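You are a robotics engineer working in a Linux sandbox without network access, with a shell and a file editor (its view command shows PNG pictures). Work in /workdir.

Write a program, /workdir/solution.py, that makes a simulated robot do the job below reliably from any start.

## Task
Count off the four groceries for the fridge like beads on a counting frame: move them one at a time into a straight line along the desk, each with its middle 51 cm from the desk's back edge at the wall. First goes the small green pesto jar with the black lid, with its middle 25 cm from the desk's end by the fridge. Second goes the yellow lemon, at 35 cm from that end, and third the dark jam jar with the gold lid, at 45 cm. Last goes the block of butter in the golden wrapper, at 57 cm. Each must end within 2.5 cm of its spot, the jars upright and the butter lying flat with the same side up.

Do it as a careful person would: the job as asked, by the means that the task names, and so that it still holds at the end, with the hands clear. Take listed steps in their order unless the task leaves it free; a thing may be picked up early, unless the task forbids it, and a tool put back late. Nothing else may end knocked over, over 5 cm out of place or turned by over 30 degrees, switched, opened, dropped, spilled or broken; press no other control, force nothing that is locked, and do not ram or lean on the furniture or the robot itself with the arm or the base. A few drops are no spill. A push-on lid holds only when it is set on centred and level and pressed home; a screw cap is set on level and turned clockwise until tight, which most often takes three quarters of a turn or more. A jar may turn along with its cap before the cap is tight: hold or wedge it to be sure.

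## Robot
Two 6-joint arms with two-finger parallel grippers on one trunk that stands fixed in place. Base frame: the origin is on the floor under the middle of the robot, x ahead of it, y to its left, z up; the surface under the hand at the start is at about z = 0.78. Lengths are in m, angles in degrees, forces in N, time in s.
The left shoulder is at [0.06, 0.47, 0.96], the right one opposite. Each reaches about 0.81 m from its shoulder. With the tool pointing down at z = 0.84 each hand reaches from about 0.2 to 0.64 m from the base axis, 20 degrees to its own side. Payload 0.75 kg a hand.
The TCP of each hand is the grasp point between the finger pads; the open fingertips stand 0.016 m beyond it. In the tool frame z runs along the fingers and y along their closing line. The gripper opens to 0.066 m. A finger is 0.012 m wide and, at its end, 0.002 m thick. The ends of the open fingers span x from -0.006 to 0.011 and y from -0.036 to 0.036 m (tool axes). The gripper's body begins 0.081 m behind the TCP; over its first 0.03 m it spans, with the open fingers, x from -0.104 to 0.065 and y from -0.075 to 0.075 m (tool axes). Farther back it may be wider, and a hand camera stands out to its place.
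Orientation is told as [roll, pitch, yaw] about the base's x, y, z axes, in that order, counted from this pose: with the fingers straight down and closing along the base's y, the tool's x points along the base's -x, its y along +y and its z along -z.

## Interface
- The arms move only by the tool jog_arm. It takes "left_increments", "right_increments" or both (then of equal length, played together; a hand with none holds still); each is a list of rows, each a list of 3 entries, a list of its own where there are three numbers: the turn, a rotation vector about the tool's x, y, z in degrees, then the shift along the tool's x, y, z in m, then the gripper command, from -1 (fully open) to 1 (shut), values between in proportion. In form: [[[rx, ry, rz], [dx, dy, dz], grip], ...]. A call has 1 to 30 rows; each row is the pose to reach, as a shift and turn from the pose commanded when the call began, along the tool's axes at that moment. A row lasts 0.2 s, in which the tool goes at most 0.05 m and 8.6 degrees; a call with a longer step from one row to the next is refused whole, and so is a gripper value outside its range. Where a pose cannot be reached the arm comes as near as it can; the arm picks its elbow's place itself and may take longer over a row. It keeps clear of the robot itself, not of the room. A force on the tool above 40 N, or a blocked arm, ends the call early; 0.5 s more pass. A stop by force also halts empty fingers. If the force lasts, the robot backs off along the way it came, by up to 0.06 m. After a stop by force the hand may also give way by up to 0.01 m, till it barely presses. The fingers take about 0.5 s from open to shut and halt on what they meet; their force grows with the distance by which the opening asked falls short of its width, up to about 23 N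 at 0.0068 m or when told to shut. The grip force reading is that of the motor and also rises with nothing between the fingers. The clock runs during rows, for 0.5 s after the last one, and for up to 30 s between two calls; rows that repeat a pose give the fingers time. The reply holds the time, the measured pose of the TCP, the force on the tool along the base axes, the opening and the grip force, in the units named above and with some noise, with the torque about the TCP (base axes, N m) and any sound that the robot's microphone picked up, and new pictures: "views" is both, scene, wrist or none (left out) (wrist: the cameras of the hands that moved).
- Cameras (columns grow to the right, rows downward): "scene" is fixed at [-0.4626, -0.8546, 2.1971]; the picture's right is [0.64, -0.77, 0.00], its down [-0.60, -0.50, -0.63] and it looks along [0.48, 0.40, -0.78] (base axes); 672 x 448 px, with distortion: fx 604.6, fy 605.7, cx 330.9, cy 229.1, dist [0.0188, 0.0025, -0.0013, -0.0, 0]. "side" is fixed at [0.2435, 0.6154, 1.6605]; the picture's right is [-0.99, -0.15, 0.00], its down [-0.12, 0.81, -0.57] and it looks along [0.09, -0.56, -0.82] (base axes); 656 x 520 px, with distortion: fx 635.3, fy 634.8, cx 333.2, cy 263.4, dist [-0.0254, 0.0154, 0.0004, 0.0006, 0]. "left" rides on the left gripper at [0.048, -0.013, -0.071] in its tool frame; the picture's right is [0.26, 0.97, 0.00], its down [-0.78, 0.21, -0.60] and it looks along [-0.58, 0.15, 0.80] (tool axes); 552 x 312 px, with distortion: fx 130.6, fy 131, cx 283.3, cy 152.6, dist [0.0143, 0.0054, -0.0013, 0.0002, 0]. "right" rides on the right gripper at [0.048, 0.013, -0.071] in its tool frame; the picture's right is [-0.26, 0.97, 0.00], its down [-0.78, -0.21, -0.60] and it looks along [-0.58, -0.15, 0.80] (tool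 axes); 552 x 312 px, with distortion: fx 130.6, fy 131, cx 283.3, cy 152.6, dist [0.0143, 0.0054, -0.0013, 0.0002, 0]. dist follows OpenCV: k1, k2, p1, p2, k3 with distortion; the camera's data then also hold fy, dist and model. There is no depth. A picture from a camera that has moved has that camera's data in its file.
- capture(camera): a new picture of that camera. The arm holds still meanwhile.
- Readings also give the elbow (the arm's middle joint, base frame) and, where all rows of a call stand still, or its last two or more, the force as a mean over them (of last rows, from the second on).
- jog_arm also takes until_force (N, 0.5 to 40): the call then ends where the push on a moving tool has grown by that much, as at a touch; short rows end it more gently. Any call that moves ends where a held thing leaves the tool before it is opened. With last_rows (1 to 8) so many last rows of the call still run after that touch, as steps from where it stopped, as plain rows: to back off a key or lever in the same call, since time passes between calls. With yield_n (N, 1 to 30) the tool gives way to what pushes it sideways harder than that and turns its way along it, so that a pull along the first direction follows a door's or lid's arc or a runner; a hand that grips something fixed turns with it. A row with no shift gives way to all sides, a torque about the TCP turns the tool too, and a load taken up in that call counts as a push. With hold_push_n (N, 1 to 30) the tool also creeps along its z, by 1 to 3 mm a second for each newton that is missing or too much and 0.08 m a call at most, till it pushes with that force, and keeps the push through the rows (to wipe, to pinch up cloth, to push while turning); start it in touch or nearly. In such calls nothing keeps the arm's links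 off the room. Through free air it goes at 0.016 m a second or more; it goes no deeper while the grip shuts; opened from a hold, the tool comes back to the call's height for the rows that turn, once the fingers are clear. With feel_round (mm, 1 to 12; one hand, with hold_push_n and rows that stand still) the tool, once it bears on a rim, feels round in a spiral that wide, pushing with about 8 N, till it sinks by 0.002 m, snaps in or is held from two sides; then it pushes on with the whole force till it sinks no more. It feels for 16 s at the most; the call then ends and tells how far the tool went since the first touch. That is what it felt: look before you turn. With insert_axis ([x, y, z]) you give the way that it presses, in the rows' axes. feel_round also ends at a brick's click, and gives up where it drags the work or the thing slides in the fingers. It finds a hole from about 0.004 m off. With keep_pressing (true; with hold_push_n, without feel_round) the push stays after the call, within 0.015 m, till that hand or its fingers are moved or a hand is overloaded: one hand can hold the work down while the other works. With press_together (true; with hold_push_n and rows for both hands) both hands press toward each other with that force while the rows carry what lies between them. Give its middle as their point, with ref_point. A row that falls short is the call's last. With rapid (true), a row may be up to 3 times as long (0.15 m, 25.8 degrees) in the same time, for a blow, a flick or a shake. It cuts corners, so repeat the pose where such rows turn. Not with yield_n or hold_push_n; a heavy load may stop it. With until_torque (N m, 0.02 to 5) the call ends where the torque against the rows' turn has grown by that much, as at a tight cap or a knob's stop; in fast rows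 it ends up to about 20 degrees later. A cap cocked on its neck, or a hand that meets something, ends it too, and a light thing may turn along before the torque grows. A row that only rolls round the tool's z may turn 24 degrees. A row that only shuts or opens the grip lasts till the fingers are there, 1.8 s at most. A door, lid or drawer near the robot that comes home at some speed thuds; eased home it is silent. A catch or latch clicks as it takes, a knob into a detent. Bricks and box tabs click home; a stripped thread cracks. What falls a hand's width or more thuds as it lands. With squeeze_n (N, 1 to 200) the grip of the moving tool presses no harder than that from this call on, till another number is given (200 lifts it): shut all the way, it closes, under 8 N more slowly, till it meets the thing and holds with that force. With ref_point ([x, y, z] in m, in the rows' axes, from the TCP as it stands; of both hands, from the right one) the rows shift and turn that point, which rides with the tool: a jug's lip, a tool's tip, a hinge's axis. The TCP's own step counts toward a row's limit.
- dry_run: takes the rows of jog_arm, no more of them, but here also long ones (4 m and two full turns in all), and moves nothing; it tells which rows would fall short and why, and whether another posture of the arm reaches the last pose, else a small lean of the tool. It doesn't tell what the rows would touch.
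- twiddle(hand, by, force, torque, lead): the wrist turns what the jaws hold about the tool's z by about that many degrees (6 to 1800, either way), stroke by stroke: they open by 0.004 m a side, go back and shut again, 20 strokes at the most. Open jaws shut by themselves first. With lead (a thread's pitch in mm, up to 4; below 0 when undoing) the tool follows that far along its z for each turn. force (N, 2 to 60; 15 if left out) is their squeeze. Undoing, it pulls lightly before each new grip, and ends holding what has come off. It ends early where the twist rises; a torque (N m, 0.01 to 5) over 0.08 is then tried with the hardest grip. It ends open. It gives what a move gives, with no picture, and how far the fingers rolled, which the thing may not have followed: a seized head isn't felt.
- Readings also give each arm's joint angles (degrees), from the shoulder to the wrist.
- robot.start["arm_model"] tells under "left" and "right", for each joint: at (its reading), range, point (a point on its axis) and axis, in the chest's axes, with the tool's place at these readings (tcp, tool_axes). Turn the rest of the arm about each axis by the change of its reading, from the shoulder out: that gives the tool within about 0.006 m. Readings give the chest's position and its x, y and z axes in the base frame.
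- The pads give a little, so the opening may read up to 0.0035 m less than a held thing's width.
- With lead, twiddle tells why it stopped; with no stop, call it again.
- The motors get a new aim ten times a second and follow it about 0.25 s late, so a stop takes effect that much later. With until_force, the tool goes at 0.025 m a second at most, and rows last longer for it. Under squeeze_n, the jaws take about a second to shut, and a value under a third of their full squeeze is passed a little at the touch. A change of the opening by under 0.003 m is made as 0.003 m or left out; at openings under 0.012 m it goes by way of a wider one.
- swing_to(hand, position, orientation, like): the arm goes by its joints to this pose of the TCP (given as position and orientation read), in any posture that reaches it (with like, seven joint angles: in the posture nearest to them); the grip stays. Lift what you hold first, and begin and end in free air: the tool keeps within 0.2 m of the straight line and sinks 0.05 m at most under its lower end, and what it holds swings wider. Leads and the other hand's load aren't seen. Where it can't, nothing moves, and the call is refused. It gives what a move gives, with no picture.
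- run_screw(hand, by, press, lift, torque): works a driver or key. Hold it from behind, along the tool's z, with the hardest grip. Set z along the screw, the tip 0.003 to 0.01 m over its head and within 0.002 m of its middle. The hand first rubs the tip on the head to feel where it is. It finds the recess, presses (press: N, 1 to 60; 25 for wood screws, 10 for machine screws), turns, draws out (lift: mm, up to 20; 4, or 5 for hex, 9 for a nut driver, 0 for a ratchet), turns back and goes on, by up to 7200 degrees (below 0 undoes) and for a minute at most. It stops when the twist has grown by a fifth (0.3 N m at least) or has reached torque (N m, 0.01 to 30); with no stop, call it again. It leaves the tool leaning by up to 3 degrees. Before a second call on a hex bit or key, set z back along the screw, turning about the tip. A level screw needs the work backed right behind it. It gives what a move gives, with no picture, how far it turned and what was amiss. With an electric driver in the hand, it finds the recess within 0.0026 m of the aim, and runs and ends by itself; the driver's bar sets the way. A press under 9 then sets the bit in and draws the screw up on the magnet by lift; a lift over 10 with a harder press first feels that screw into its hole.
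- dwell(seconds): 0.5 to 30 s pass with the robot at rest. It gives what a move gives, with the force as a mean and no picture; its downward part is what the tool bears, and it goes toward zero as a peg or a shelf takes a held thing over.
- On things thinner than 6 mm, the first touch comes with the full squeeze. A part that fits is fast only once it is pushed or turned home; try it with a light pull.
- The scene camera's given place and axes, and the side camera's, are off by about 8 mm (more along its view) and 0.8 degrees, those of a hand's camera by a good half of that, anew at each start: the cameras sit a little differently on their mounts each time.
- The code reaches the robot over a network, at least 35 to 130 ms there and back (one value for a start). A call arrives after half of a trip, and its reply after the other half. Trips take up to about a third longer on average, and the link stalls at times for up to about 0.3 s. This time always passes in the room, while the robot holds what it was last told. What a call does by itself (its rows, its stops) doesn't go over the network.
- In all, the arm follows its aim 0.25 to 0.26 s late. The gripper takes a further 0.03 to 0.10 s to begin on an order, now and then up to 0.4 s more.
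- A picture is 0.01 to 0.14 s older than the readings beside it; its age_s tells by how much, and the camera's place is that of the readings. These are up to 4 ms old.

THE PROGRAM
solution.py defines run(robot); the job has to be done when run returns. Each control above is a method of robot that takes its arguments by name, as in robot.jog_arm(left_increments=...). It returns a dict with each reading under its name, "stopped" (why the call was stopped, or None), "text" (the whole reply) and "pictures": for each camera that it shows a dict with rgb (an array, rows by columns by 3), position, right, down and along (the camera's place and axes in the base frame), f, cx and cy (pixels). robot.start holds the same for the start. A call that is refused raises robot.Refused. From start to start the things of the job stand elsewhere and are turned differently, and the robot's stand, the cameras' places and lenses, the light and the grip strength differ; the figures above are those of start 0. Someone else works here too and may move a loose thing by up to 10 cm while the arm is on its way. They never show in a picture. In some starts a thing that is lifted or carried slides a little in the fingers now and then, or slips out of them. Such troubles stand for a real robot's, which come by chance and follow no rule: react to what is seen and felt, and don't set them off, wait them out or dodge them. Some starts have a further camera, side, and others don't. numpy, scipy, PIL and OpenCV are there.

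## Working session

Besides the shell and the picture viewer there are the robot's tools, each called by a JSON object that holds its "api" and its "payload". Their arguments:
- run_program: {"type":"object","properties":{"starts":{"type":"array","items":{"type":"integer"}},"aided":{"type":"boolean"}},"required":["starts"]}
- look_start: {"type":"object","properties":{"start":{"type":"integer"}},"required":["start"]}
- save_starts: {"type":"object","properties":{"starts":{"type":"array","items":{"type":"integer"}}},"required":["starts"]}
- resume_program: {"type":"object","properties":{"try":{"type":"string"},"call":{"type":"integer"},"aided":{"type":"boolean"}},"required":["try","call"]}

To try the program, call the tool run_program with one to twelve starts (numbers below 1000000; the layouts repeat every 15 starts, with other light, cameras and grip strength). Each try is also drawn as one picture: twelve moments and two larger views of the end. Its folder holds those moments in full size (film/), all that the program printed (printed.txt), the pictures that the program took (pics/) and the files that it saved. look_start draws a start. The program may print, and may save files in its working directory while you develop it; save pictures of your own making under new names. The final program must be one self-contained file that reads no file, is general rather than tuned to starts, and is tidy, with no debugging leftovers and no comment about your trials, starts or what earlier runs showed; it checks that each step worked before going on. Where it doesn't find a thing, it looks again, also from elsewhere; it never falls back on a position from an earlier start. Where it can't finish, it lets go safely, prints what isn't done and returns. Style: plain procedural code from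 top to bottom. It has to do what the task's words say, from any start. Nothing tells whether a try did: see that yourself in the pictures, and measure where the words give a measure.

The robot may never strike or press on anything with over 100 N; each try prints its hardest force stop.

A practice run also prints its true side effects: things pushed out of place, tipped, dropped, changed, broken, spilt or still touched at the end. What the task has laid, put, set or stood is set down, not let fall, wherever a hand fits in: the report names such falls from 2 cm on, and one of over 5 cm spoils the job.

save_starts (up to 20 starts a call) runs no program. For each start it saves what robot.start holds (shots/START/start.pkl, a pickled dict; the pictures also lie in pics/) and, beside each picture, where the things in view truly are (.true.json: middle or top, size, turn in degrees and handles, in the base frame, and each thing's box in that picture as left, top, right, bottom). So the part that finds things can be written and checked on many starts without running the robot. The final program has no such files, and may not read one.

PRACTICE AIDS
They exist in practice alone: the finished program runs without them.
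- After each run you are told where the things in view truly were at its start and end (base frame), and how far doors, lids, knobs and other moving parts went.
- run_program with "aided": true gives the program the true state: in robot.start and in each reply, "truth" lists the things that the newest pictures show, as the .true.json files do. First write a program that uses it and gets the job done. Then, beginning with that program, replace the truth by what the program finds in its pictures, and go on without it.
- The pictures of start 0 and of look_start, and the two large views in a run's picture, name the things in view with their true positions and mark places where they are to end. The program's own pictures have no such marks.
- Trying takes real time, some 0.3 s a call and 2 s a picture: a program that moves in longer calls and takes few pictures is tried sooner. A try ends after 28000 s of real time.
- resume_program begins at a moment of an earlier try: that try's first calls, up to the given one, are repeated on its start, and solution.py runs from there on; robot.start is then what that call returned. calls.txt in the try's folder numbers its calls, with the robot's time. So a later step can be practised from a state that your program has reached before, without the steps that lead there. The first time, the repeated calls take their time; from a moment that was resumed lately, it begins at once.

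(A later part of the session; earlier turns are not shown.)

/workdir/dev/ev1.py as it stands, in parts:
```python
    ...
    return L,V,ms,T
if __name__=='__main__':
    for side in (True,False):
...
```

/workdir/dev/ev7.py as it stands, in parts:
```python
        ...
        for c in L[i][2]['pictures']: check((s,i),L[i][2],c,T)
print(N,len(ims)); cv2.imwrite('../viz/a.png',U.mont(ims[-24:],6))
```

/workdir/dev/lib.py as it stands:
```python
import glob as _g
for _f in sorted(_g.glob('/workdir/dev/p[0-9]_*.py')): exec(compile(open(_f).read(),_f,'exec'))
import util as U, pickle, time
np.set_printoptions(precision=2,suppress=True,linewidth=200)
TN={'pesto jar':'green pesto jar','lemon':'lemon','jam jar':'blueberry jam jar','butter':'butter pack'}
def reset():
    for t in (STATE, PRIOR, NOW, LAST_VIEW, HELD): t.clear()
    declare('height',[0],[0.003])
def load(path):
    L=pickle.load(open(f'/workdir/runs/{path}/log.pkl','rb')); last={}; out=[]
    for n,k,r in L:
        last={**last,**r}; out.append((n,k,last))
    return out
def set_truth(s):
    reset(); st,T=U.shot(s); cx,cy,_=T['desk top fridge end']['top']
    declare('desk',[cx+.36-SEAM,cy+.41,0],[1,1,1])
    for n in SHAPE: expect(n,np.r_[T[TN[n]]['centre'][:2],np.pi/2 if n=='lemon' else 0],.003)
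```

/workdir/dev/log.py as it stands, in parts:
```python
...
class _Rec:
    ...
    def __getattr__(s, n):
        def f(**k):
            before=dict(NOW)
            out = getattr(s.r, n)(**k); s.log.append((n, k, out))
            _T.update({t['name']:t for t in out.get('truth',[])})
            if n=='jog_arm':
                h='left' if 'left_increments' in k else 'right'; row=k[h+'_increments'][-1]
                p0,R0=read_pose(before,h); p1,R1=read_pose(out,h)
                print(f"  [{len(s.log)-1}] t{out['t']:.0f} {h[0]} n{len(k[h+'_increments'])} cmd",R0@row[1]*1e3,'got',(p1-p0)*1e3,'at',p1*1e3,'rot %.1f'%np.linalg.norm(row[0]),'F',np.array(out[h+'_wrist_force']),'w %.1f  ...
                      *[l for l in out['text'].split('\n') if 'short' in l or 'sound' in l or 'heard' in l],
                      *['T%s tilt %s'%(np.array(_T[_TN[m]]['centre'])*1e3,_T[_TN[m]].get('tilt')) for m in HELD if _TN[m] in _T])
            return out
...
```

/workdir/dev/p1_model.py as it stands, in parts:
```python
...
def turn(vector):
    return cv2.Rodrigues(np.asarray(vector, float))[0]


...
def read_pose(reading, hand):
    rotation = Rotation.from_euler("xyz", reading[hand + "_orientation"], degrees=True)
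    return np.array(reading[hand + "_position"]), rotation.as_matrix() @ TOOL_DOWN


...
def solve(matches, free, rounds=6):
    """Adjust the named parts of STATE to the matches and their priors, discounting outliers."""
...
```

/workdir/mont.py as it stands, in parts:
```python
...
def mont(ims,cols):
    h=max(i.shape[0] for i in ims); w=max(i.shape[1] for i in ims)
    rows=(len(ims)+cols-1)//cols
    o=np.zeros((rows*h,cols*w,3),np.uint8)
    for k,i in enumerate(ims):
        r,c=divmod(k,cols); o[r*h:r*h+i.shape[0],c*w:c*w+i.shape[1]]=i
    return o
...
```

{"api": "run_program", "payload": {"starts": [3], "aided": true}}

```text
start 3: the program ran to its end; ended at 296 s after 278 calls; force stops 0; side effects: none; picture: runs/006_start3/film.png
truly, at the start (base frame, m): green pesto jar middle [0.276, 0.017, 0.823], turned 71.0 degrees; desk top fridge end top [0.54, -0.04, 0.78], turned -90.0 degrees; lemon middle [0.412, -0.152, 0.808]; blueberry jam jar middle [0.54, -0.135, 0.831], turned -88.0 degrees; butter pack middle [0.423, -0.293, 0.8], turned 0.0 degrees; lid middle [0.276, 0.017, 0.863], turned 71.0 degrees; lid middle [0.54, -0.135, 0.879], turned -88.0 degrees
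truly, at the end (base frame, m): green pesto jar middle [0.393, 0.119, 0.823], turned 86.0 degrees; desk top fridge end top [0.54, -0.04, 0.78], turned -90.0 degrees; lemon middle [0.392, 0.021, 0.808]; blueberry jam jar middle [0.398, -0.084, 0.831], turned -73.0 degrees; butter pack middle [0.392, -0.204, 0.8], turned 37.0 degrees; lid middle [0.58, -0.8, 0.978], turned -82.0 degrees; lid middle [0.393, 0.119, 0.863], turned 86.0 degrees; blue rag middle [0.593, -0.571, 0.804], its own corners [[0.584, -0.534, 0.783], [0.534, -0.636, 0.783], [0.665, -0.615, 0.786], [0.567, -0.463, 0.783]], 31% lying open; plum drink bottle middle [0.58, -0.8, 0.881], turned -82.0 degrees; top desk drawer middle [0.406, -0.619, 0.672], slid to 0.0 (shut 0.0, open 0.34)
truly, parts that move: top desk drawer slides from 0 (shut) to 340 (open) mm: 0 at the start, 0 to 0 on the way, 0 at the end
204.  813.] tilt 3
== carry ['right', 'butter'] True
  [262] t279 r n2 cmd [ 0. -0. -4.] got [-0.6  0.4 -3.8] at [ 388.8 -189.5  820.7] rot 0.0 F [4.1 3.  5.2] w 61.0 f 5.6  T[ 390. -204.  809.] tilt 3
  [263] t280 r n2 cmd [ 0.4 -0.3 -4. ] got [-0.1  0.4 -2.7] at [ 388.7 -189.1  818. ] rot 0.0 F [3.5 2.1 5.3] w 61.0 f 5.6  T[ 390. -204.  806.] tilt 3
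  [264] t281 r n2 cmd [ 0.4 -0.5 -4. ] got [-0.3 -0.1 -3.6] at [ 388.4 -189.2  814.4] rot 0.0 F [3.  2.3 6.6] w 61.0 f 5.5  T[ 390. -204.  803.] tilt 3
  [265] t282 r n2 cmd [ 0.6 -0.4 -4. ] got [ 0.2  0.1 -3. ] at [ 388.6 -189.1  811.4] rot 0.0 F [-0.8  0.3  7.6] w 61.0 f 5.7  T[ 391. -204.  800.] tilt 0
  [266] t283 r n2 cmd [ 0.5 -0.5 -4. ] got [ 1.2  0.5 -2. ] at [ 389.8 -188.6  809.4] rot 0.0 F [-2.2  0.3 11.1] w 61.0 f 5.9  T[ 391. -203.  800.] tilt 0
  [267] t284 r n2 cmd [ 0.  0. -4.] got [ 0.4  0.4 -3. ] at [ 390.2 -188.2  806.4] rot 0.0 F [ 1.9  1.5 12. ] w 61.0 f 5.7  T[ 391. -203.  800.] tilt 0
  [268] t285 r n2 cmd [ 0. -0. -4.] got [ 0.9  0.3 -3.3] at [ 391.1 -187.9  803.1] rot 0.0 F [-2.  -0.7 14.7] w 61.0 f 5.6  T[ 391. -203.  800.] tilt 0
  [269] t286 r n2 cmd [-0. -0. -4.] got [ 0.5  0.7 -0.2] at [ 391.6 -187.2  802.9] rot 0.0 F [-2.9 -3.5 21. ] w 61.0 f 6.0  T[ 392. -203.  800.] tilt 0
== creep ['right'] 0.012488563358757032
  [270] t288 r n4 cmd [0. 0. 0.] got [ 1.3 -1.2  0.2] at [ 392.9 -188.4  803.1] rot 0.0 F [-5.8 -5.9 20.1] w 65.6 f 0.2 
  [271] t289 r n2 cmd [-8.6 -6.5 28. ] got [-12.6 -10.8   4.6] at [ 380.3 -199.2  807.7] rot 0.0 F [12.4  9.5 -8.2] w 66.0 f 0.0 
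  [272] t290 r n2 cmd [ 4.   4.3 23.4] got [ 2.6  3.2 22.7] at [ 382.9 -196.   830.4] rot 2.5 F [ 8.8  5.6 -8.8] w 66.0 f 0.1 
  [273] t291 r n3 cmd [-15.7 -11.9  56.7] got [-13.7  -9.2  58.7] at [ 369.2 -205.2  889.1] rot 0.2 F [11.1 10.6 -5.5] w 66.0 f 0.0 
== let_go ['right', 'butter'] None
  [275] t292 r n4 cmd [-0.  -0.  72.5] got [-5.  -4.3 67.7] at [ 364.2 -209.5  956.8] rot 0.0 F [  0.4  -0.4 -11.2] w 66.0 f 0.0 
  [276] t296 r n13 cmd [ -67.6 -384.7  144.8] got [ -71.4 -383.5  144.5] at [ 292.8 -593.  1101.3] rot 60.9 F [ -9.1   6.8 -11.3] w 66.0 f 0.0 
 LOOK ['right', 'scene', 'side'] ['jam', 'lem', 'but', 'pes'] [ 3.5 -9.9 -2.4][-1.3  3.3 -2.2] pes[393.7 120.4]e[1. 1.] lem[392.   24.1  80.7]e[-0.  3.] jam[394.8 -82.9]e[-3.  1.] but[ 392.3 -202.7   37. ]e[0. 1.]
Done: pesto jar, 0.4 cm from its spot.
Done: lemon, 0.1 cm from its spot.
Done: jam jar, 0.7 cm from its spot.
Done: butter, 0.6 cm from its spot.
cpu 12
```

```bash
cd /workdir; cut -c1-215 runs/006_start3/printed.txt | sed -e 's/  */ /g' | sed -n '7,135p'
```

```text
SURVEY True spot [391.9 -76.5] yaw 0.33 h [0.] pes[276.2 18.3]e[0. 1.] lem[ 413. -149.7 89.8]e[1. 2.] jam[ 539.7 -132.5]e[-0. 2.] but[ 424.3 -291.1 0.4]e[1. 2.]
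PLAN pesto jar ('left', array([-60., 0., 0.]), array([390.8, 123.5]), 15)
 [19] t25 l n14 cmd [ -25.1 -401.7 -140.2] got [ -26.4 -398.4 -140.3] at [278.4 19. 956. ] rot 50.7 F [-8.4 19.7 -5.5] w 66.0 f 0.2 
 LOOK ['left'] ['jam', 'lem', 'but', 'pes'] [-3.3 -0.4 2.1][-1.5 0.8 1. ] pes[275.7 18.6]e[-0. 2.] lem[ 412.8 -149.5 85.8]e[1. 3.] jam[ 542.8 -133.7]e[3. 1.] but[ 423.4 -290.3 2. ]e[0. 3.]
 [21] t26 l n3 cmd [ 2.1 -2.6 -40.2] got [ 4. -4.3 -40.5] at [282.4 14.7 915.5] rot 1.3 F [ 3.8 -7.6 4.5] w 66.0 f 0.1 
 LOOK ['left'] ['jam', 'lem', 'but', 'pes'] [-3. -0.3 2.1][-1.7 1.1 1.2] pes[275.5 18.8]e[-0. 2.] lem[ 412.9 -150.7 84. ]e[1. 1.] jam[ 541.1 -132.3]e[1. 3.] but[ 423.5 -291. 1.9]e[0. 2.]
 [23] t27 l n2 cmd [ -2.4 1.7 -17.9] got [ -2. 1.8 -15.8] at [280.4 16.5 899.7] rot 0.4 F [1.6 0.7 4.5] w 66.0 f 0.1 
 LOOK ['left'] ['jam', 'lem', 'but', 'pes'] [-3. -0.1 2.2][-1.7 1.1 1.2] pes[276.1 18.5]e[0. 1.] lem[ 412.9 -150.4 84.8]e[1. 2.] jam[ 540.8 -132.1]e[1. 3.] but[ 423.7 -291.3 2. ]e[1. 2.]
 [25] t29 l n2 cmd [ 0.2 -0.5 -9.3] got [ 0.3 -0.1 -8.9] at [280.7 16.4 890.8] rot 0.0 F [ 2.1 -2.5 6.3] w 66.0 f 0.1 
 LOOK ['left'] ['jam', 'lem', 'but', 'pes'] [-3. -0.1 2.1][-1.7 1.1 1.2] pes[276. 18.6]e[0. 2.] lem[ 413.1 -150.6 84.7]e[1. 1.] jam[ 540.7 -132. ]e[1. 3.] but[ 423.7 -291.1 2. ]e[1. 2.]
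 [27] t30 l n2 cmd [-0.1 -0.3 -4.3] got [-0.4 0.3 -4. ] at [280.3 16.7 886.8] rot 0.0 F [ 2.4 -4.5 5.3] w 66.0 f 0.0 
 LOOK ['left'] ['jam', 'lem', 'but', 'pes'] [-3.1 -0.1 2.1][-1.6 1.1 1.2] pes[276.2 18.5]e[0. 2.] lem[ 413. -150.6 85.1]e[1. 1.] jam[ 540.9 -132.1]e[1. 3.] but[ 423.6 -290.9 1.8]e[1. 2.]
== line_up ['left', 'pesto jar'] True
 [29] t31 l n2 cmd [ 0.3 -0.4 -4. ] got [ 0.2 -1. -3.9] at [280.5 15.7 882.9] rot 0.0 F [ 2. -2.1 6.1] w 66.0 f 0.1 
 [30] t32 l n2 cmd [ 0.2 0.2 -4. ] got [ 0.1 0. -3.8] at [280.6 15.7 879.1] rot 0.0 F [ 0.1 -2.2 5.7] w 66.0 f 0.0 
 [31] t33 l n2 cmd [ 0.1 0.2 -4. ] got [ 0.2 -0.1 -4.5] at [280.8 15.6 874.6] rot 0.0 F [ 2. -3.4 5.5] w 66.0 f 0.0 
 [32] t34 l n2 cmd [ 0. 0.2 -4. ] got [-0.2 0.2 -4.5] at [280.6 15.8 870.1] rot 0.0 F [ 2.4 -3.8 4.9] w 66.0 f 0.0 
 [33] t35 l n2 cmd [ 0.1 0.1 -2.7] got [-0.1 0.1 -2.2] at [280.5 15.9 867.9] rot 0.0 F [ 2.3 -2.8 5.8] w 66.0 f 0.0 
== creep ['left'] 0.00048132603485118164
 [34] t37 l n5 cmd [0. 0. 0.] got [ 0.2 0.1 -0.3] at [280.7 16. 867.6] rot 0.0 F [ 6. -12.4 11.8] w 48.8 f 31.9 
== take ['left', 'pesto jar'] True
PATH 11 0.03
 [35] t38 l n2 cmd [ 0.1 -0. 29.8] got [-2.4 5.5 9.9] at [278.3 21.5 877.5] rot 0.4 F [-3.5 7.3 -8.7] w 48.8 f 32.9 T[273. 24. 833.] tilt 2
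 [36] t39 l n2 cmd [ 2.5 -5.5 19.9] got [ 1.9 -4.1 11.1] at [280.2 17.4 888.6] rot 2.3 F [ 5.8 -13.6 -6.8] w 48.8 f 32.0 T[275. 19. 844.] tilt 1
 [37] t40 l n2 cmd [ 0.6 -1.4 8.8] got [ 0.9 -1.7 10.6] at [281.1 15.7 899.2] rot 1.1 F [ 7.1 -14.5 -5.7] w 48.8 f 32.0 T[276. 17. 854.] tilt 0
 [38] t41 l n4 cmd [34.5 30.4 -1.8] got [34.4 26.7 0.8] at [315.5 42.4 900. ] rot 4.3 F [ 12.6 -20.7 -3.1] w 48.8 f 31.7 T[311. 43. 855.] tilt 0
 [39] t43 l n4 cmd [30.2 33.8 -2.6] got [30.9 33.9 -3.5] at [346.4 76.3 896.5] rot 4.5 F [ 13.2 -19.3 -4.5] w 48.8 f 32.1 T[342. 77. 852.] tilt 0
 [40] t44 l n4 cmd [29.5 30.1 0.9] got [29.6 29.6 0.9] at [376. 105.9 897.4] rot 4.0 F [ 14.4 -18.4 -4.5] w 48.8 f 32.4 T[371. 106. 853.] tilt 0
 [41] t45 l n3 cmd [20. 15.6 0. ] got [16.4 14.8 -0.1] at [392.4 120.7 897.3] rot 2.5 F [ -2.2 2.3 -10.4] w 48.8 f 31.7 T[388. 121. 853.] tilt 0
 LOOK ['left'] ['jam'] [-3. 1.5 1.2][-1.6 0.1 1. ] lem[ 413. -150.6 85.1]e[1. 1.] jam[ 540.7 -133.3]e[1. 2.] but[ 423.6 -290.9 1.8]e[1. 2.]
 [43] t46 l n2 cmd [ 3.5 -0.8 -15. ] got [4.9 0.1 1.8] at [397.3 120.8 899.1] rot 0.8 F [-12.9 12.4 -2.5] w 48.8 f 32.1 T[393. 121. 854.] tilt 1
 [44] t48 l n2 cmd [ -1.4 -0.9 -16.8] got [ 0.5 -1.1 -14.2] at [397.8 119.7 884.9] rot 1.4 F [-8. 7.8 0.3] w 48.8 f 32.0 T[393. 120. 840.] tilt 1
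== carry ['left', 'pesto jar'] True
 [45] t48 l n2 cmd [ 0. -0. -4.] got [ 1.3 -1.5 -2.3] at [399.1 118.2 882.6] rot 0.0 F [-3.5 3.1 2.5] w 48.8 f 32.0 T[395. 118. 838.] tilt 1
 [46] t50 l n2 cmd [-0.7 0.9 -4. ] got [-0.5 0.3 -3.6] at [398.6 118.5 879. ] rot 0.0 F [ 1.6 -2.9 4.1] w 48.8 f 31.5 T[394. 119. 835.] tilt 1
 [47] t50 l n2 cmd [-0.4 0.7 -4. ] got [-0.7 0.6 -2.9] at [397.9 119.1 876.1] rot 0.0 F [ 2.5 -2.6 3. ] w 48.8 f 31.3 T[394. 119. 832.] tilt 1
 [48] t52 l n2 cmd [-0. 0.3 -4. ] got [ 0.1 -0.4 -4.4] at [398. 118.7 871.7] rot 0.0 F [ 2.1 -3.8 3.8] w 48.8 f 31.9 T[394. 119. 827.] tilt 1
 [49] t52 l n2 cmd [-0.1 0.6 -4. ] got [-0.3 0.9 -3.7] at [397.7 119.6 868. ] rot 0.0 F [ 0.1 -2.6 4.7] w 48.8 f 32.3 T[393. 120. 823.] tilt 1
 [50] t54 l n2 cmd [ 0.1 0. -4. ] got [ 0.4 -1. -0.3] at [398.1 118.6 867.7] rot 0.0 F [-1.8 -0.2 7.9] w 48.8 f 32.0 T[394. 119. 823.] tilt 0
 [51] t54 l n2 cmd [ 0. -0. -4.] got [ 0.7 -0.4 -0.1] at [398.8 118.2 867.6] rot 0.0 F [ 7.7 -8.4 15.7] w 48.8 f 32.4 T[394. 119. 823.] tilt 1
== creep ['left'] 0.019289965088503558
 [52] t57 l n4 cmd [0. 0. 0.] got [ 0. 0.1 -0.1] at [398.8 118.3 867.5] rot 0.0 F [ 6.7 -6.5 1.9] w 65.8 f 0.1 
 [53] t58 l n2 cmd [-0.5 0.6 30. ] got [-4.5 4.5 6. ] at [394.3 122.8 873.5] rot 0.0 F [-2.9 3.5 -7.1] w 65.8 f 0.1 
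 [54] t59 l n2 cmd [ 4. -3.9 24. ] got [ 2.9 -2.9 19.4] at [397.2 119.9 892.9] rot 2.5 F [ 0.1 -0.8 -8.5] w 65.8 f 0.1 
 [55] t60 l n3 cmd [ 0. 0.3 64.6] got [ 0.8 -0.2 65.3] at [398. 119.7 958.2] rot 0.4 F [-0.7 0.4 -8.4] w 65.8 f 0.1 
== let_go ['left', 'pesto jar'] None
 [57] t63 l n11 cmd [-95.3 298.9 140.7] got [-94.7 303.7 144.4] at [ 303.3 423.4 1102.6] rot 35.3 F [ 9.6 -3.1 3.2] w 65.8 f 0.1 
 LOOK ['left', 'scene', 'side'] ['jam', 'lem', 'but', 'pes'] [-2.8 -0.1 1.2][-1.4 -0.1 0.7] pes[393.2 120.9]e[0. 2.] lem[ 412.9 -149.5 90.1]e[1. 2.] jam[ 539.2 -133. ]e[-1. 2.] but[ 424.7 -291.2 0.7]e[2. 2.]
PLAN lemon ('right', array([ 90.1, 0. , -15. ]), array([391.3, 23.5]), -15)
 [60] t68 r n17 cmd [ 109. 424.5 -134.3] got [ 108.6 420.7 -137.2] at [ 411.8 -178.6 956. ] rot 111.7 F [-14.7 -10.7 -4. ] w 66.0 f 0.0 
 [61] t69 r n3 cmd [ 0.4 3.8 -54.1] got [ 2.1 7.6 -48.9] at [ 413.9 -171. 907.1] rot 1.4 F [3.3 1.7 7.1] w 66.0 f 0.1 
 LOOK ['right'] ['lem', 'pes'] [-1.2 -6. 1.7][-0.2 2.8 -4.2] pes[406.5 124. ]e[14. 5.] lem[ 412.2 -149.1 85.9]e[0. 3.] jam[ 539.2 -133. ]e[-1. 2.] but[ 424.7 -291.2 0.7]e[2. 2.]
 [63] t70 r n2 cmd [ -1.6 11.8 -28.4] got [ -1.8 11. -28. ] at [ 412.1 -160. 879.1] rot 3.5 F [3.3 2.2 6.7] w 66.0 f 0.1 
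 LOOK ['right'] ['lem', 'pes'] [ 0.5 -5.4 0.7][ 0. 3.8 -2.7] pes[399.7 124.5]e[7. 6.] lem[ 411.1 -149.5 86.9]e[-1. 2.] jam[ 539.2 -133. ]e[-1. 2.] but[ 424.7 -291.2 0.7]e[2. 2.]
 [65] t71 r n2 cmd [ -2.1 3.4 -12.9] got [ -2.3 4.2 -12.6] at [ 409.8 -155.8 866.5] rot 1.4 F [4.5 1.8 6.7] w 66.0 f 0.1 
 LOOK ['right'] ['lem', 'pes'] [ 1.5 -5.5 1. ][-0.2 3.3 -3.5] pes[404.1 124.8]e[11. 6.] lem[ 412.5 -149.3 85.8]e[0. 3.] jam[ 539.2 -133. ]e[-1. 2.] but[ 424.7 -291.2 0.7]e[2. 2.]
 [67] t72 r n2 cmd [ 0.3 1.1 -6.2] got [ 0.8 1.1 -6.8] at [ 410.6 -154.7 859.7] rot 0.0 F [3.5 2.6 5.6] w 66.0 f 0.1 
 LOOK ['right'] ['lem', 'pes'] [ 1.9 -5.6 1.2][-0.2 3.2 -3.8] pes[405.2 124.4]e[12. 5.] lem[ 412.7 -149.2 85.6]e[1. 3.] jam[ 539.2 -133. ]e[-1. 2.] but[ 424.7 -291.2 0.7]e[2. 2.]
== line_up ['right', 'lemon'] True
 [69] t74 r n2 cmd [-0.3 1.1 -3.8] got [ 0. 0.3 -4.2] at [ 410.6 -154.4 855.5] rot 0.0 F [2.1 0.6 6.5] w 66.0 f 0.1 
 [70] t74 r n2 cmd [-0.3 1.6 -3.7] got [-0.8 1.8 -4.7] at [ 409.8 -152.6 850.8] rot 0.0 F [ 0.1 -1.5 5.2] w 66.0 f 0.0 
 [71] t76 r n2 cmd [ 0.2 1.3 -3.8] got [ 0.5 0.7 -4.2] at [ 410.3 -151.9 846.6] rot 0.0 F [ 0.5 -0.8 5.2] w 66.0 f 0.0 
 [72] t76 r n2 cmd [-0. 1.5 -3.7] got [-0.7 0.8 -4.4] at [ 409.6 -151.1 842.2] rot 0.0 F [-2. -3.7 5.4] w 66.0 f 0.0 
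 [73] t78 r n2 cmd [ 0.5 1.7 -3.7] got [ 1.1 1.9 -3.5] at [ 410.7 -149.2 838.7] rot 0.0 F [-0.2 -0.3 4.9] w 66.0 f 0.0 
 [74] t78 r n2 cmd [-0.1 1.2 -3.8] got [-0.2 1.3 -2.9] at [ 410.5 -147.9 835.8] rot 0.0 F [ 0.9 -1.4 5.9] w 66.0 f 0.1 
 [75] t80 r n2 cmd [ 0. 0.9 -3.9] got [-0.7 1.2 -5.3] at [ 409.8 -146.7 830.5] rot 0.0 F [-2.3 -3.7 4.7] w 66.0 f 0.1 
 [76] t80 r n2 cmd [ 0.5 1. -3.9] got [ 0.3 0.3 -3.5] at [ 410.1 -146.4 827. ] rot 0.0 F [-2. -2.6 5.1] w 66.0 f 0.1 
 [77] t82 r n2 cmd [ 0.4 1.4 -3.8] got [-0.2 0.6 -5.2] at [ 409.9 -145.8 821.8] rot 0.0 F [-5.2 -5.2 6.1] w 66.0 f 0.2 
 [78] t82 r n2 cmd [ 0.5 1.8 -3.6] got [-1.2 0.9 -5.5] at [ 408.7 -144.9 816.3] rot 0.0 F [-11.6 -10.9 5. ] w 66.0 f 0.0 
 [79] t84 r n2 cmd [ 1.3 1.6 -1.7] got [ 1.4 1.4 -1.2] at [ 410.1 -143.5 815.1] rot 0.0 F [-12.7 -10.5 3.4] w 66.0 f 0.1 
== creep ['right'] 0.0005247350033437257
 [80] t86 r n5 cmd [0. 0. 0.] got [-0.3 1.6 0.6] at [ 409.8 -141.9 815.7] rot 0.0 F [-10.6 -9.1 4. ] w 53.5 f 13.6 
== take ['right', 'lemon'] True
PATH 15 0.03
 [81] t87 r n2 cmd [ 1. -0.6 29.1] got [-3.3 -3.4 8.2] at [ 406.5 -145.3 823.9] rot 0.9 F [ 3.9 4.6 -9.5] w 53.5 f 13.2 T[ 409. -155. 817.] tilt None
 [82] t88 r n2 cmd [ 4.3 2.8 20.9] got [ 5. 2.1 20.5] at [ 411.5 -143.2 844.4] rot 2.3 F [ 5.5 5.1 -9.1] w 53.4 f 13.5 T[ 414. -152. 837.] tilt None
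 [83] t89 r n4 cmd [-12. 40.7 0.4] got [-7.8 41. 20.3] at [ 403.7 -102.2 864.7] rot 2.6 F [-14. -14.6 -1. ] w 53.4 f 12.9 T[ 407. -113. 856.] tilt None
 [84] t90 r n4 cmd [-14.1 39.7 -19.9] got [-14.4 40.3 -20.7] at [389.3 -61.9 844. ] rot 2.9 F [-12.9 -16. -0.6] w 53.4 f 13.5 T[394. -74. 836.] tilt None
 [85] t92 r n4 cmd [ 0.3 29.3 0.8] got [ 0.9 28.8 1.2] at [390.2 -33.1 845.2] rot 2.1 F [-13.6 -18.3 -0.9] w 53.4 f 12.9 T[395. -45. 837.] tilt None
 [86] t93 r n4 cmd [-0.6 30.5 -0.4] got [ 0.3 30.6 -0.3] at [390.5 -2.5 844.9] rot 1.8 F [-13.7 -19.9 -1.2] w 53.4 f 13.2 T[396. -16. 836.] tilt None
 [87] t95 r n4 cmd [-0.8 32.6 -0.1] got [ 0.1 33.5 -0.8] at [390.6 31. 844.1] rot 1.7 F [-16.1 -24.4 -1.4] w 53.4 f 13.2 T[396. 17. 835.] tilt None
 LOOK ['right'] [] [ 0.7 -2.3 -0.9][-2. 3. -1.9] pes[405.2 124.4]e[12. 5.] jam[ 539.2 -133. ]e[-1. 2.] but[ 424.7 -291.2 0.7]e[2. 2.]
 [89] t96 r n2 cmd [ 0.3 -4.1 -13.1] got [ -1.3 -1.5 -18.9] at [389.3 29.5 825.2] rot 2.9 F [ 8.5 13.7 0.6] w 53.4 f 13.1 T[395. 16. 816.] tilt None
 [90] t97 r n2 cmd [ 1.6 -2.6 5.8] got [-0.9 -5.5 -7.8] at [388.4 24. 817.4] rot 0.6 F [16.1 23.9 -3.9] w 53.5 f 13.6 T[394. 11. 808.] tilt None
 [91] t98 r n2 cmd [ 2.5 2.9 13.6] got [ 0.1 -0.1 5.4] at [388.5 23.9 822.8] rot 1.2 F [ -2.8 -3.7 -10.9] w 53.4 f 12.7 T[394. 11. 814.] tilt None
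 [92] t99 r n2 cmd [2.4 3. 8.2] got [2.1 2.4 6.3] at [390.6 26.3 829.1] rot 0.9 F [ -2.5 -2.6 -11.5] w 53.4 f 13.3 T[396. 13. 820.] tilt None
== carry ['right', 'lemon'] True
 [93] t100 r n2 cmd [-0. -0. -4.] got [0.2 0.3 0.6] at [390.8 26.6 829.7] rot 0.0 F [ 1.8 3.3 -7.6] w 53.4 f 12.6 T[396. 13. 820.] tilt None
 [94] t101 r n2 cmd [-0. 0. -4.] got [1. 1. 0.6] at [391.8 27.6 830.3] rot 0.0 F [ 0.8 1.8 -5.3] w 53.4 f 13.3 T[397. 14. 821.] tilt None
== creep ['right'] 0.033340122792629545
 [95] t102 r n4 cmd [0. 0. 0.] got [1.1 0.7 1.3] at [392.9 28.3 831.6] rot 0.0 F [ 7.6 11.7 -4.4] w 66.0 f 0.1 
 [96] t104 r n2 cmd [-2.2 -7.7 28.9] got [-1.5 -5. 28.9] at [391.4 23.3 860.5] rot 0.0 F [15. 22.3 -4.4] w 66.0 f 0.0 
 [97] t105 r n3 cmd [ -5.2 -18.2 57.8] got [ -6.9 -19.6 58.7] at [384.5 3.7 919.2] rot 0.6 F [ 5.9 9.8 -6.2] w 66.0 f 0.1 
== let_go ['right', 'lemon'] None
 [99] t106 r n3 cmd [ 0. 0. 41.6] got [ 0.3 -1.2 36.6] at [384.8 2.5 955.8] rot 0.0 F [ -2.5 -2. -10. ] w 66.0 f 0.1 
 [100] t111 r n19 cmd [ -85.4 -600.6 145. ] got [ -94. -604.4 141.4] at [ 290.8 -601.9 1097.2] rot 96.8 F [-8.6 7.1 -9.7] w 66.0 f 0.1 
 LOOK ['right', 'scene', 'side'] ['jam', 'lem', 'but', 'pes'] [ 5.4 -9.2 -1.9][-1.4 3.3 -1.3] pes[393.7 120.9]e[1. 2.] lem[403.8 18. 83.2]e[-0. 3.] jam[ 538.9 -133. ]e[-1. 2.] but[ 424.4 -291.2 0.6]e[1. 2.]
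PLAN lemon ('right', array([ 83.2, 0. , -20. ]), array([391.3, 23.5]), 0)
 [103] t116 r n19 cmd [ 104. 599. -135.3] got [ 107.8 593.1 -143.2] at [398.6 -8.8 954. ] rot 104.2 F [-15.8 -20.2 -5. ] w 66.0 f 0.0 
 [104] t117 r n3 cmd [ -3.8 5.9 -51.5] got [ -1. 9.1 -46.9] at [397.6 0.3 907.1] rot 1.2 F [2.8 3.7 6.4] w 66.0 f 0.1 
 LOOK ['right'] ['lem', 'pes'] [ 5.1 -8.7 -0.4][-1.2 3.6 -0.8] pes[393.3 121.9]e[0. 3.] lem[403.7 17.6 84.1]e[-0. 3.] jam[ 538.9 -133. ]e[-1. 2.] but[ 424.4 -291.2 0.6]e[1. 2.]
 [106] t118 r n2 cmd [ -1.3 3.9 -28.4] got [ -1.6 4.2 -28. ] at [396. 4.5 879.1] rot 0.5 F [5.4 4.9 6.8] w 66.0 f 0.1 
 LOOK ['right'] ['lem', 'pes'] [ 5.1 -8.8 -0.4][-1.2 3.6 -0.9] pes[393.2 122.5]e[0. 3.] lem[403.5 17.6 83.5]e[-1. 3.] jam[ 538.9 -133. ]e[-1. 2.] but[ 424.4 -291.2 0.6]e[1. 2.]
 [108] t119 r n2 cmd [ 0.4 4.1 -12.1] got [ -0.9 1. -15.5] at [395.1 5.5 863.6] rot 0.6 F [-6.6 -8.8 3.7] w 66.0 f 0.0 
 LOOK ['right'] ['lem', 'pes'] [ 5.1 -9. -0.4][-1.3 3.6 -1. ] pes[393.3 122.8]e[0. 4.] lem[403.6 17.7 84.1]e[-0. 3.] jam[ 538.9 -133. ]e[-1. 2.] but[ 424.4 -291.2 0.6]e[1. 2.]
 [110] t120 r n2 cmd [ 1.8 5.3 -2.1] got [ 1.5 4.9 -4.2] at [396.6 10.4 859.4] rot 0.0 F [-14.9 -20.1 -0.6] w 66.0 f 0.1 
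 LOOK ['right'] ['lem', 'pes'] [ 5. -9.1 -0.2][-1.3 3.5 -1. ] pes[393.5 122.8]e[0. 4.] lem[403.5 17.8 85. ]e[-0. 3.] jam[ 538.9 -133. ]e[-1. 2.] but[ 424.4 -291.2 0.6]e[1. 2.]
== line_up ['right', 'lemon'] True
 [112] t122 r n2 cmd [ 0.4 2. -3.5] got [-1.5 1.1 -3.6] at [395.1 11.5 855.8] rot 0.0 F [-14. -17.4 1.7] w 66.0 f 0.1 
 [113] t122 r n2 cmd [ 1.4 2.1 -3.4] got [ 1.2 2.1 -3.3] at [396.3 13.6 852.5] rot 0.0 F [-12.1 -16.3 1.5] w 66.0 f 0.1 
 [114] t124 r n2 cmd [ 0.8 1.7 -3.6] got [ 0.8 1.5 -4.2] at [397.1 15.1 848.3] rot 0.0 F [-13.3 -18.5 1.8] w 66.0 f 0.0 
 [115] t124 r n2 cmd [ 0.4 1.7 -3.6] got [ 0. 1.6 -3.5] at [397.1 16.7 844.8] rot 0.0 F [-12.7 -19.2 3. ] w 66.0 f 0.1 
 [116] t126 r n2 cmd [ 0.4 1.5 -3.7] got [ 0.5 1.5 -3.4] at [397.6 18.2 841.4] rot 0.0 F [-13. -18.9 3.1] w 66.0 f 0.0 
 [117] t126 r n2 cmd [ 0.2 1.4 -3.8] got [ 0.6 2.3 -3.5] at [398.2 20.5 837.9] rot 0.0 F [-13.7 -18.7 2.4] w 66.0 f 0.1 
 [118] t128 r n2 cmd [-0.1 0.8 -4. ] got [ 0.3 1.1 -3.6] at [398.5 21.6 834.3] rot 0.0 F [-10.9 -15.9 3.7] w 66.0 f 0.0 
 [119] t128 r n2 cmd [-0.2 0.9 -3.9] got [-0.2 1.4 -2.6] at [398.3 23. 831.7] rot 0.0 F [ -8.9 -12.8 3.4] w 66.0 f 0.0 
 [120] t130 r n2 cmd [-0. 0.7 -4. ] got [-0.5 0.4 -4.6] at [397.8 23.4 827.1] rot 0.0 F [-13.4 -16.2 3.1] w 66.0 f 0.1 
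 [121] t130 r n2 cmd [ 0.4 1.3 -3.8] got [ 0.3 0.4 -4.5] at [398.1 23.8 822.6] rot 0.0 F [-12.1 -17.4 3.8] w 66.0 f 0.0 
 [122] t132 r n2 cmd [ 0.3 2. -3.5] got [-0.2 1.4 -4.1] at [397.9 25.2 818.5] rot 0.0 F [-14.6 -19.5 4.3] w 66.0 f 0.1 
 [123] t132 r n2 cmd [ 0.4 1.6 -2.3] got [ 1.2 2.1 -2.5] at [399.1 27.3 816. ] rot 0.0 F [-14. -19.8 3.4] w 66.0 f 0.1 
== creep ['right'] -0.00033483812065748347
 [124] t135 r n5 cmd [0. 0. 0.] got [-0.4 1.9 0.4] at [398.7 29.2 816.4] rot 0.0 F [-7.1 -8.7 4.2] w 53.3 f 13.3 
== take ['right', 'lemon'] True
PATH 1 0.03
 [125] t136 r n2 cmd [-0.2 -1.9 29.9] got [-3.8 -5.6 2.4] at [394.9 23.6 818.8] rot 1.5 F [ 8.5 12. -9.2] w 53.2 f 13.2 T[400. 11. 810.] tilt None
 [126] t137 r n2 cmd [ 3.6 3.7 27.5] got [ 3.8 4.2 27.4] at [398.7 27.8 846.2] rot 2.5 F [10.7 15.4 -5.9] w 53.2 f 13.2 T[404. 15. 837.] tilt None
 [127] t138 r n2 cmd [-12.3 5.2 0.1] got [-10.5 4.5 0.5] at [388.2 32.3 846.7] rot 1.9 F [18.1 22.5 -5.7] w 53.2 f 13.8 T[394. 19. 838.] tilt None
 LOOK ['right'] [] [ 4.7 -8.6 -0.2][-1.2 3.3 -1. ] pes[393.5 122.8]e[0. 4.] jam[ 538.9 -133. ]e[-1. 2.] but[ 424.4 -291.2 0.6]e[1. 2.]
 [129] t139 r n2 cmd [ -1.5 0.2 -16.4] got [ 0.4 1.2 -2.5] at [388.6 33.5 844.2] rot 0.6 F [12.2 15.7 -0.8] w 53.2 f 13.6 T[394. 21. 835.] tilt None
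```

View /workdir/runs/006_start3/film.png

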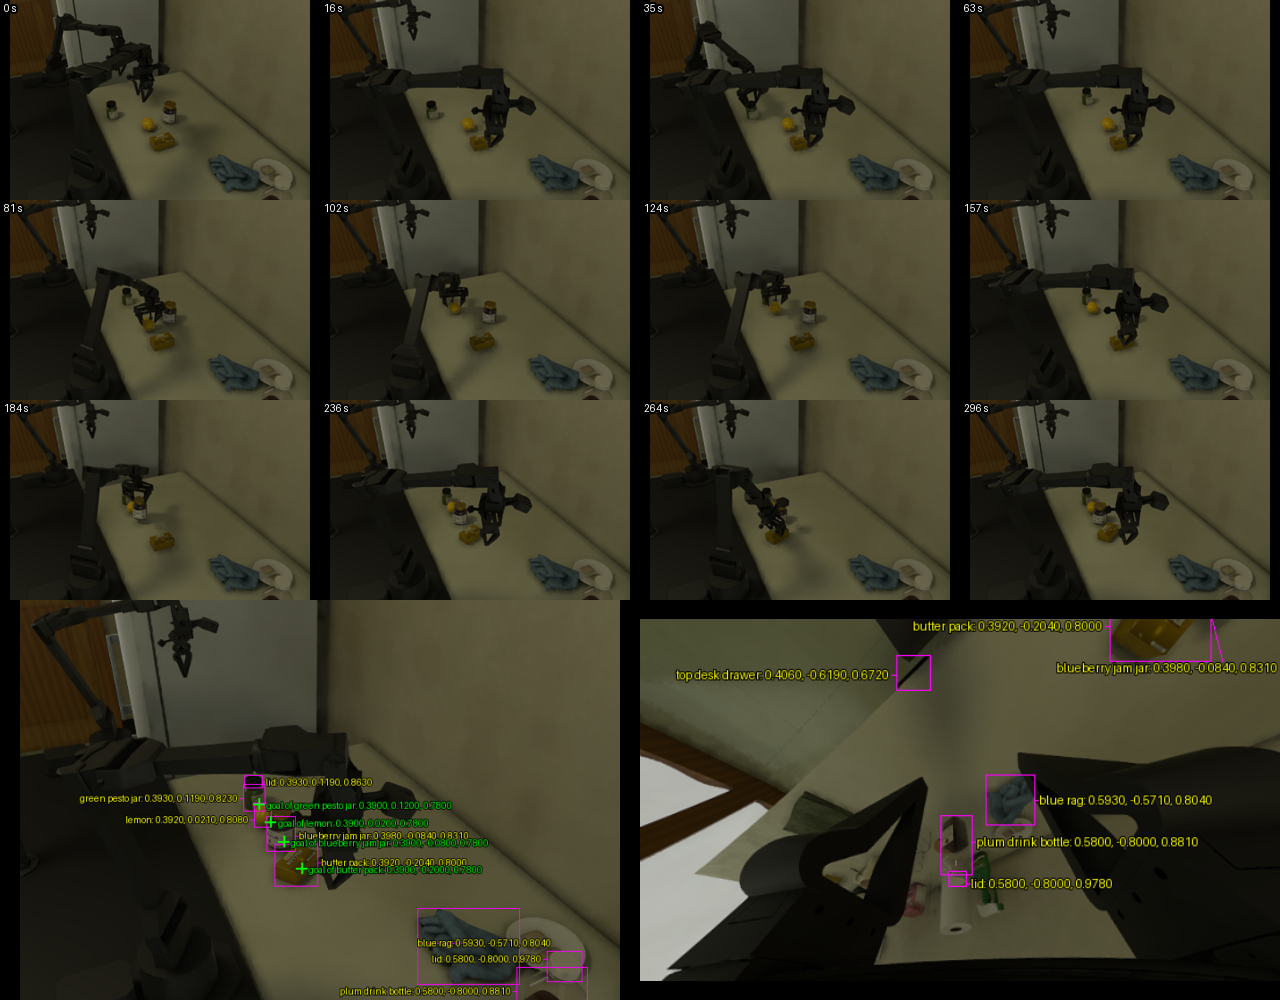

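```bash
cd /workdir/dev; cat > fr1.py <<'E'
from lib import *
import sys
def jac(model,ang):
    R=np.eye(3); t=np.zeros(3); A=[];P=[]
    for at,ax,pt,q in zip(model['at'],model['axis'],model['point'],ang):
        ax=np.array(ax); pt=np.array(pt)
        if not ax.any(): continue
        A.append(R@ax); P.append(R@pt+t); r=turn(ax*np.radians(q-at)); t=t+R@(pt-r@pt); R=R@r
    tcp=R@model['tcp']+t; A=np.array(A); P=np.array(P)
    return np.r_[np.cross(A,tcp-P).T,A.T],tcp
def series(path,h):
    L=load(path); M=L[0][2]['arm_model'][h]; p,R=read_pose(L[0][2],h); out=[]; q0=np.delete(L[0][2][h+'_joint angles'],2)
    for i,(n,k,r) in enumerate(L):
        if n=='jog_arm' and h+'_increments' in k:
            row=k[h+'_increments'][-1]; p=p+R@row[1]; R=R@turn(np.radians(row[0]))
            pm,Rm=read_pose(r,h); J,tcp=jac(M,r[h+'_joint angles'])
            lag=np.linalg.solve(J,np.r_[p-pm,Rotation.from_matrix(R@Rm.T).as_rotvec()])
            tau=-J.T@np.r_[r[h+'_wrist_force'],r[h+'_ft_torque']]
            q=np.delete(r[h+'_joint angles'],2); out.append((i,q-q0,np.degrees(lag),tau,r[h+'_grip_width'],tcp+[0,0,.96]-pm)); q0=q
    return out
if __name__=='__main__':
    import matplotlib; matplotlib.use('Agg'); import matplotlib.pyplot as plt
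    S=series(sys.argv[1],'right'); dq,lag,tau,w=[np.array([s[k] for s in S]) for k in (1,2,3,4)]
    print(abs(np.array([s[5] for s in S])).max(0))
    f,a=plt.subplots(6,2,figsize=(14,12))
    for j in range(6):
        c=np.where(dq[:,j]>.15,'r',np.where(dq[:,j]<-.15,'b','gray'))
        a[j,0].scatter([s[0] for s in S],lag[:,j],c=c,s=12); a[j,1].scatter(lag[:,j],tau[:,j],c=c,s=12)
    plt.tight_layout(); plt.savefig('../viz/a.png',dpi=85)
E
python fr1.py 006_start3
```

```text
Traceback (most recent call last):
  File "/workdir/dev/fr1.py", line 22, in <module>
    import matplotlib; matplotlib.use('Agg'); import matplotlib.pyplot as plt
    ^^^^^^^^^^^^^^^^^
ModuleNotFoundError: No module named 'matplotlib'
```

```bash
cd /workdir/dev; python - <<'E'
s=open('fr1.py').read()
s=s[:s.index("if __name__")]+'''def scat(x,y,c,W=620,H=165):
    im=np.full((H,W,3),255,np.uint8); x=np.array(x,float); y=np.array(y)
    X=(x-x.min())/np.ptp(x)*(W-60)+50; Y=H-15-(y-y.min())/np.ptp(y)*(H-30)
    z=int(H-15-(0-y.min())/np.ptp(y)*(H-30)); cv2.line(im,(50,z),(W,z),(200,200,200))
    for a,b,k in zip(X,Y,c): cv2.circle(im,(int(a),int(b)),2,k,-1)
    cv2.putText(im,'%.2f'%y.max(),(0,18),0,.4,(0,0,0)); cv2.putText(im,'%.2f'%y.min(),(0,H-12),0,.4,(0,0,0))
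    cv2.putText(im,'%.2f'%x.min(),(50,H-2),0,.35,(0,0,0)); cv2.putText(im,'%.2f'%x.max(),(W-40,H-2),0,.35,(0,0,0)); return im
if __name__=='__main__':
    S=series(sys.argv[1],sys.argv[2]); dq,lag,tau,w=[np.array([s[k] for s in S]) for k in (1,2,3,4)]
    print(abs(np.array([s[5] for s in S])).max(0)); ims=[]
    for j in range(6):
        c=[(0,0,255) if d>.15 else (255,0,0) if d<-.15 else (150,150,150) for d in dq[:,j]]
        ims+=[scat([s[0] for s in S],lag[:,j],c),scat(lag[:,j],tau[:,j],c)]
    cv2.imwrite('../viz/a.png',U.mont(ims,2))
'''
open('fr1.py','w').write(s)
E
python fr1.py 006_start3 right
```

```text
[0. 0. 0.]
```

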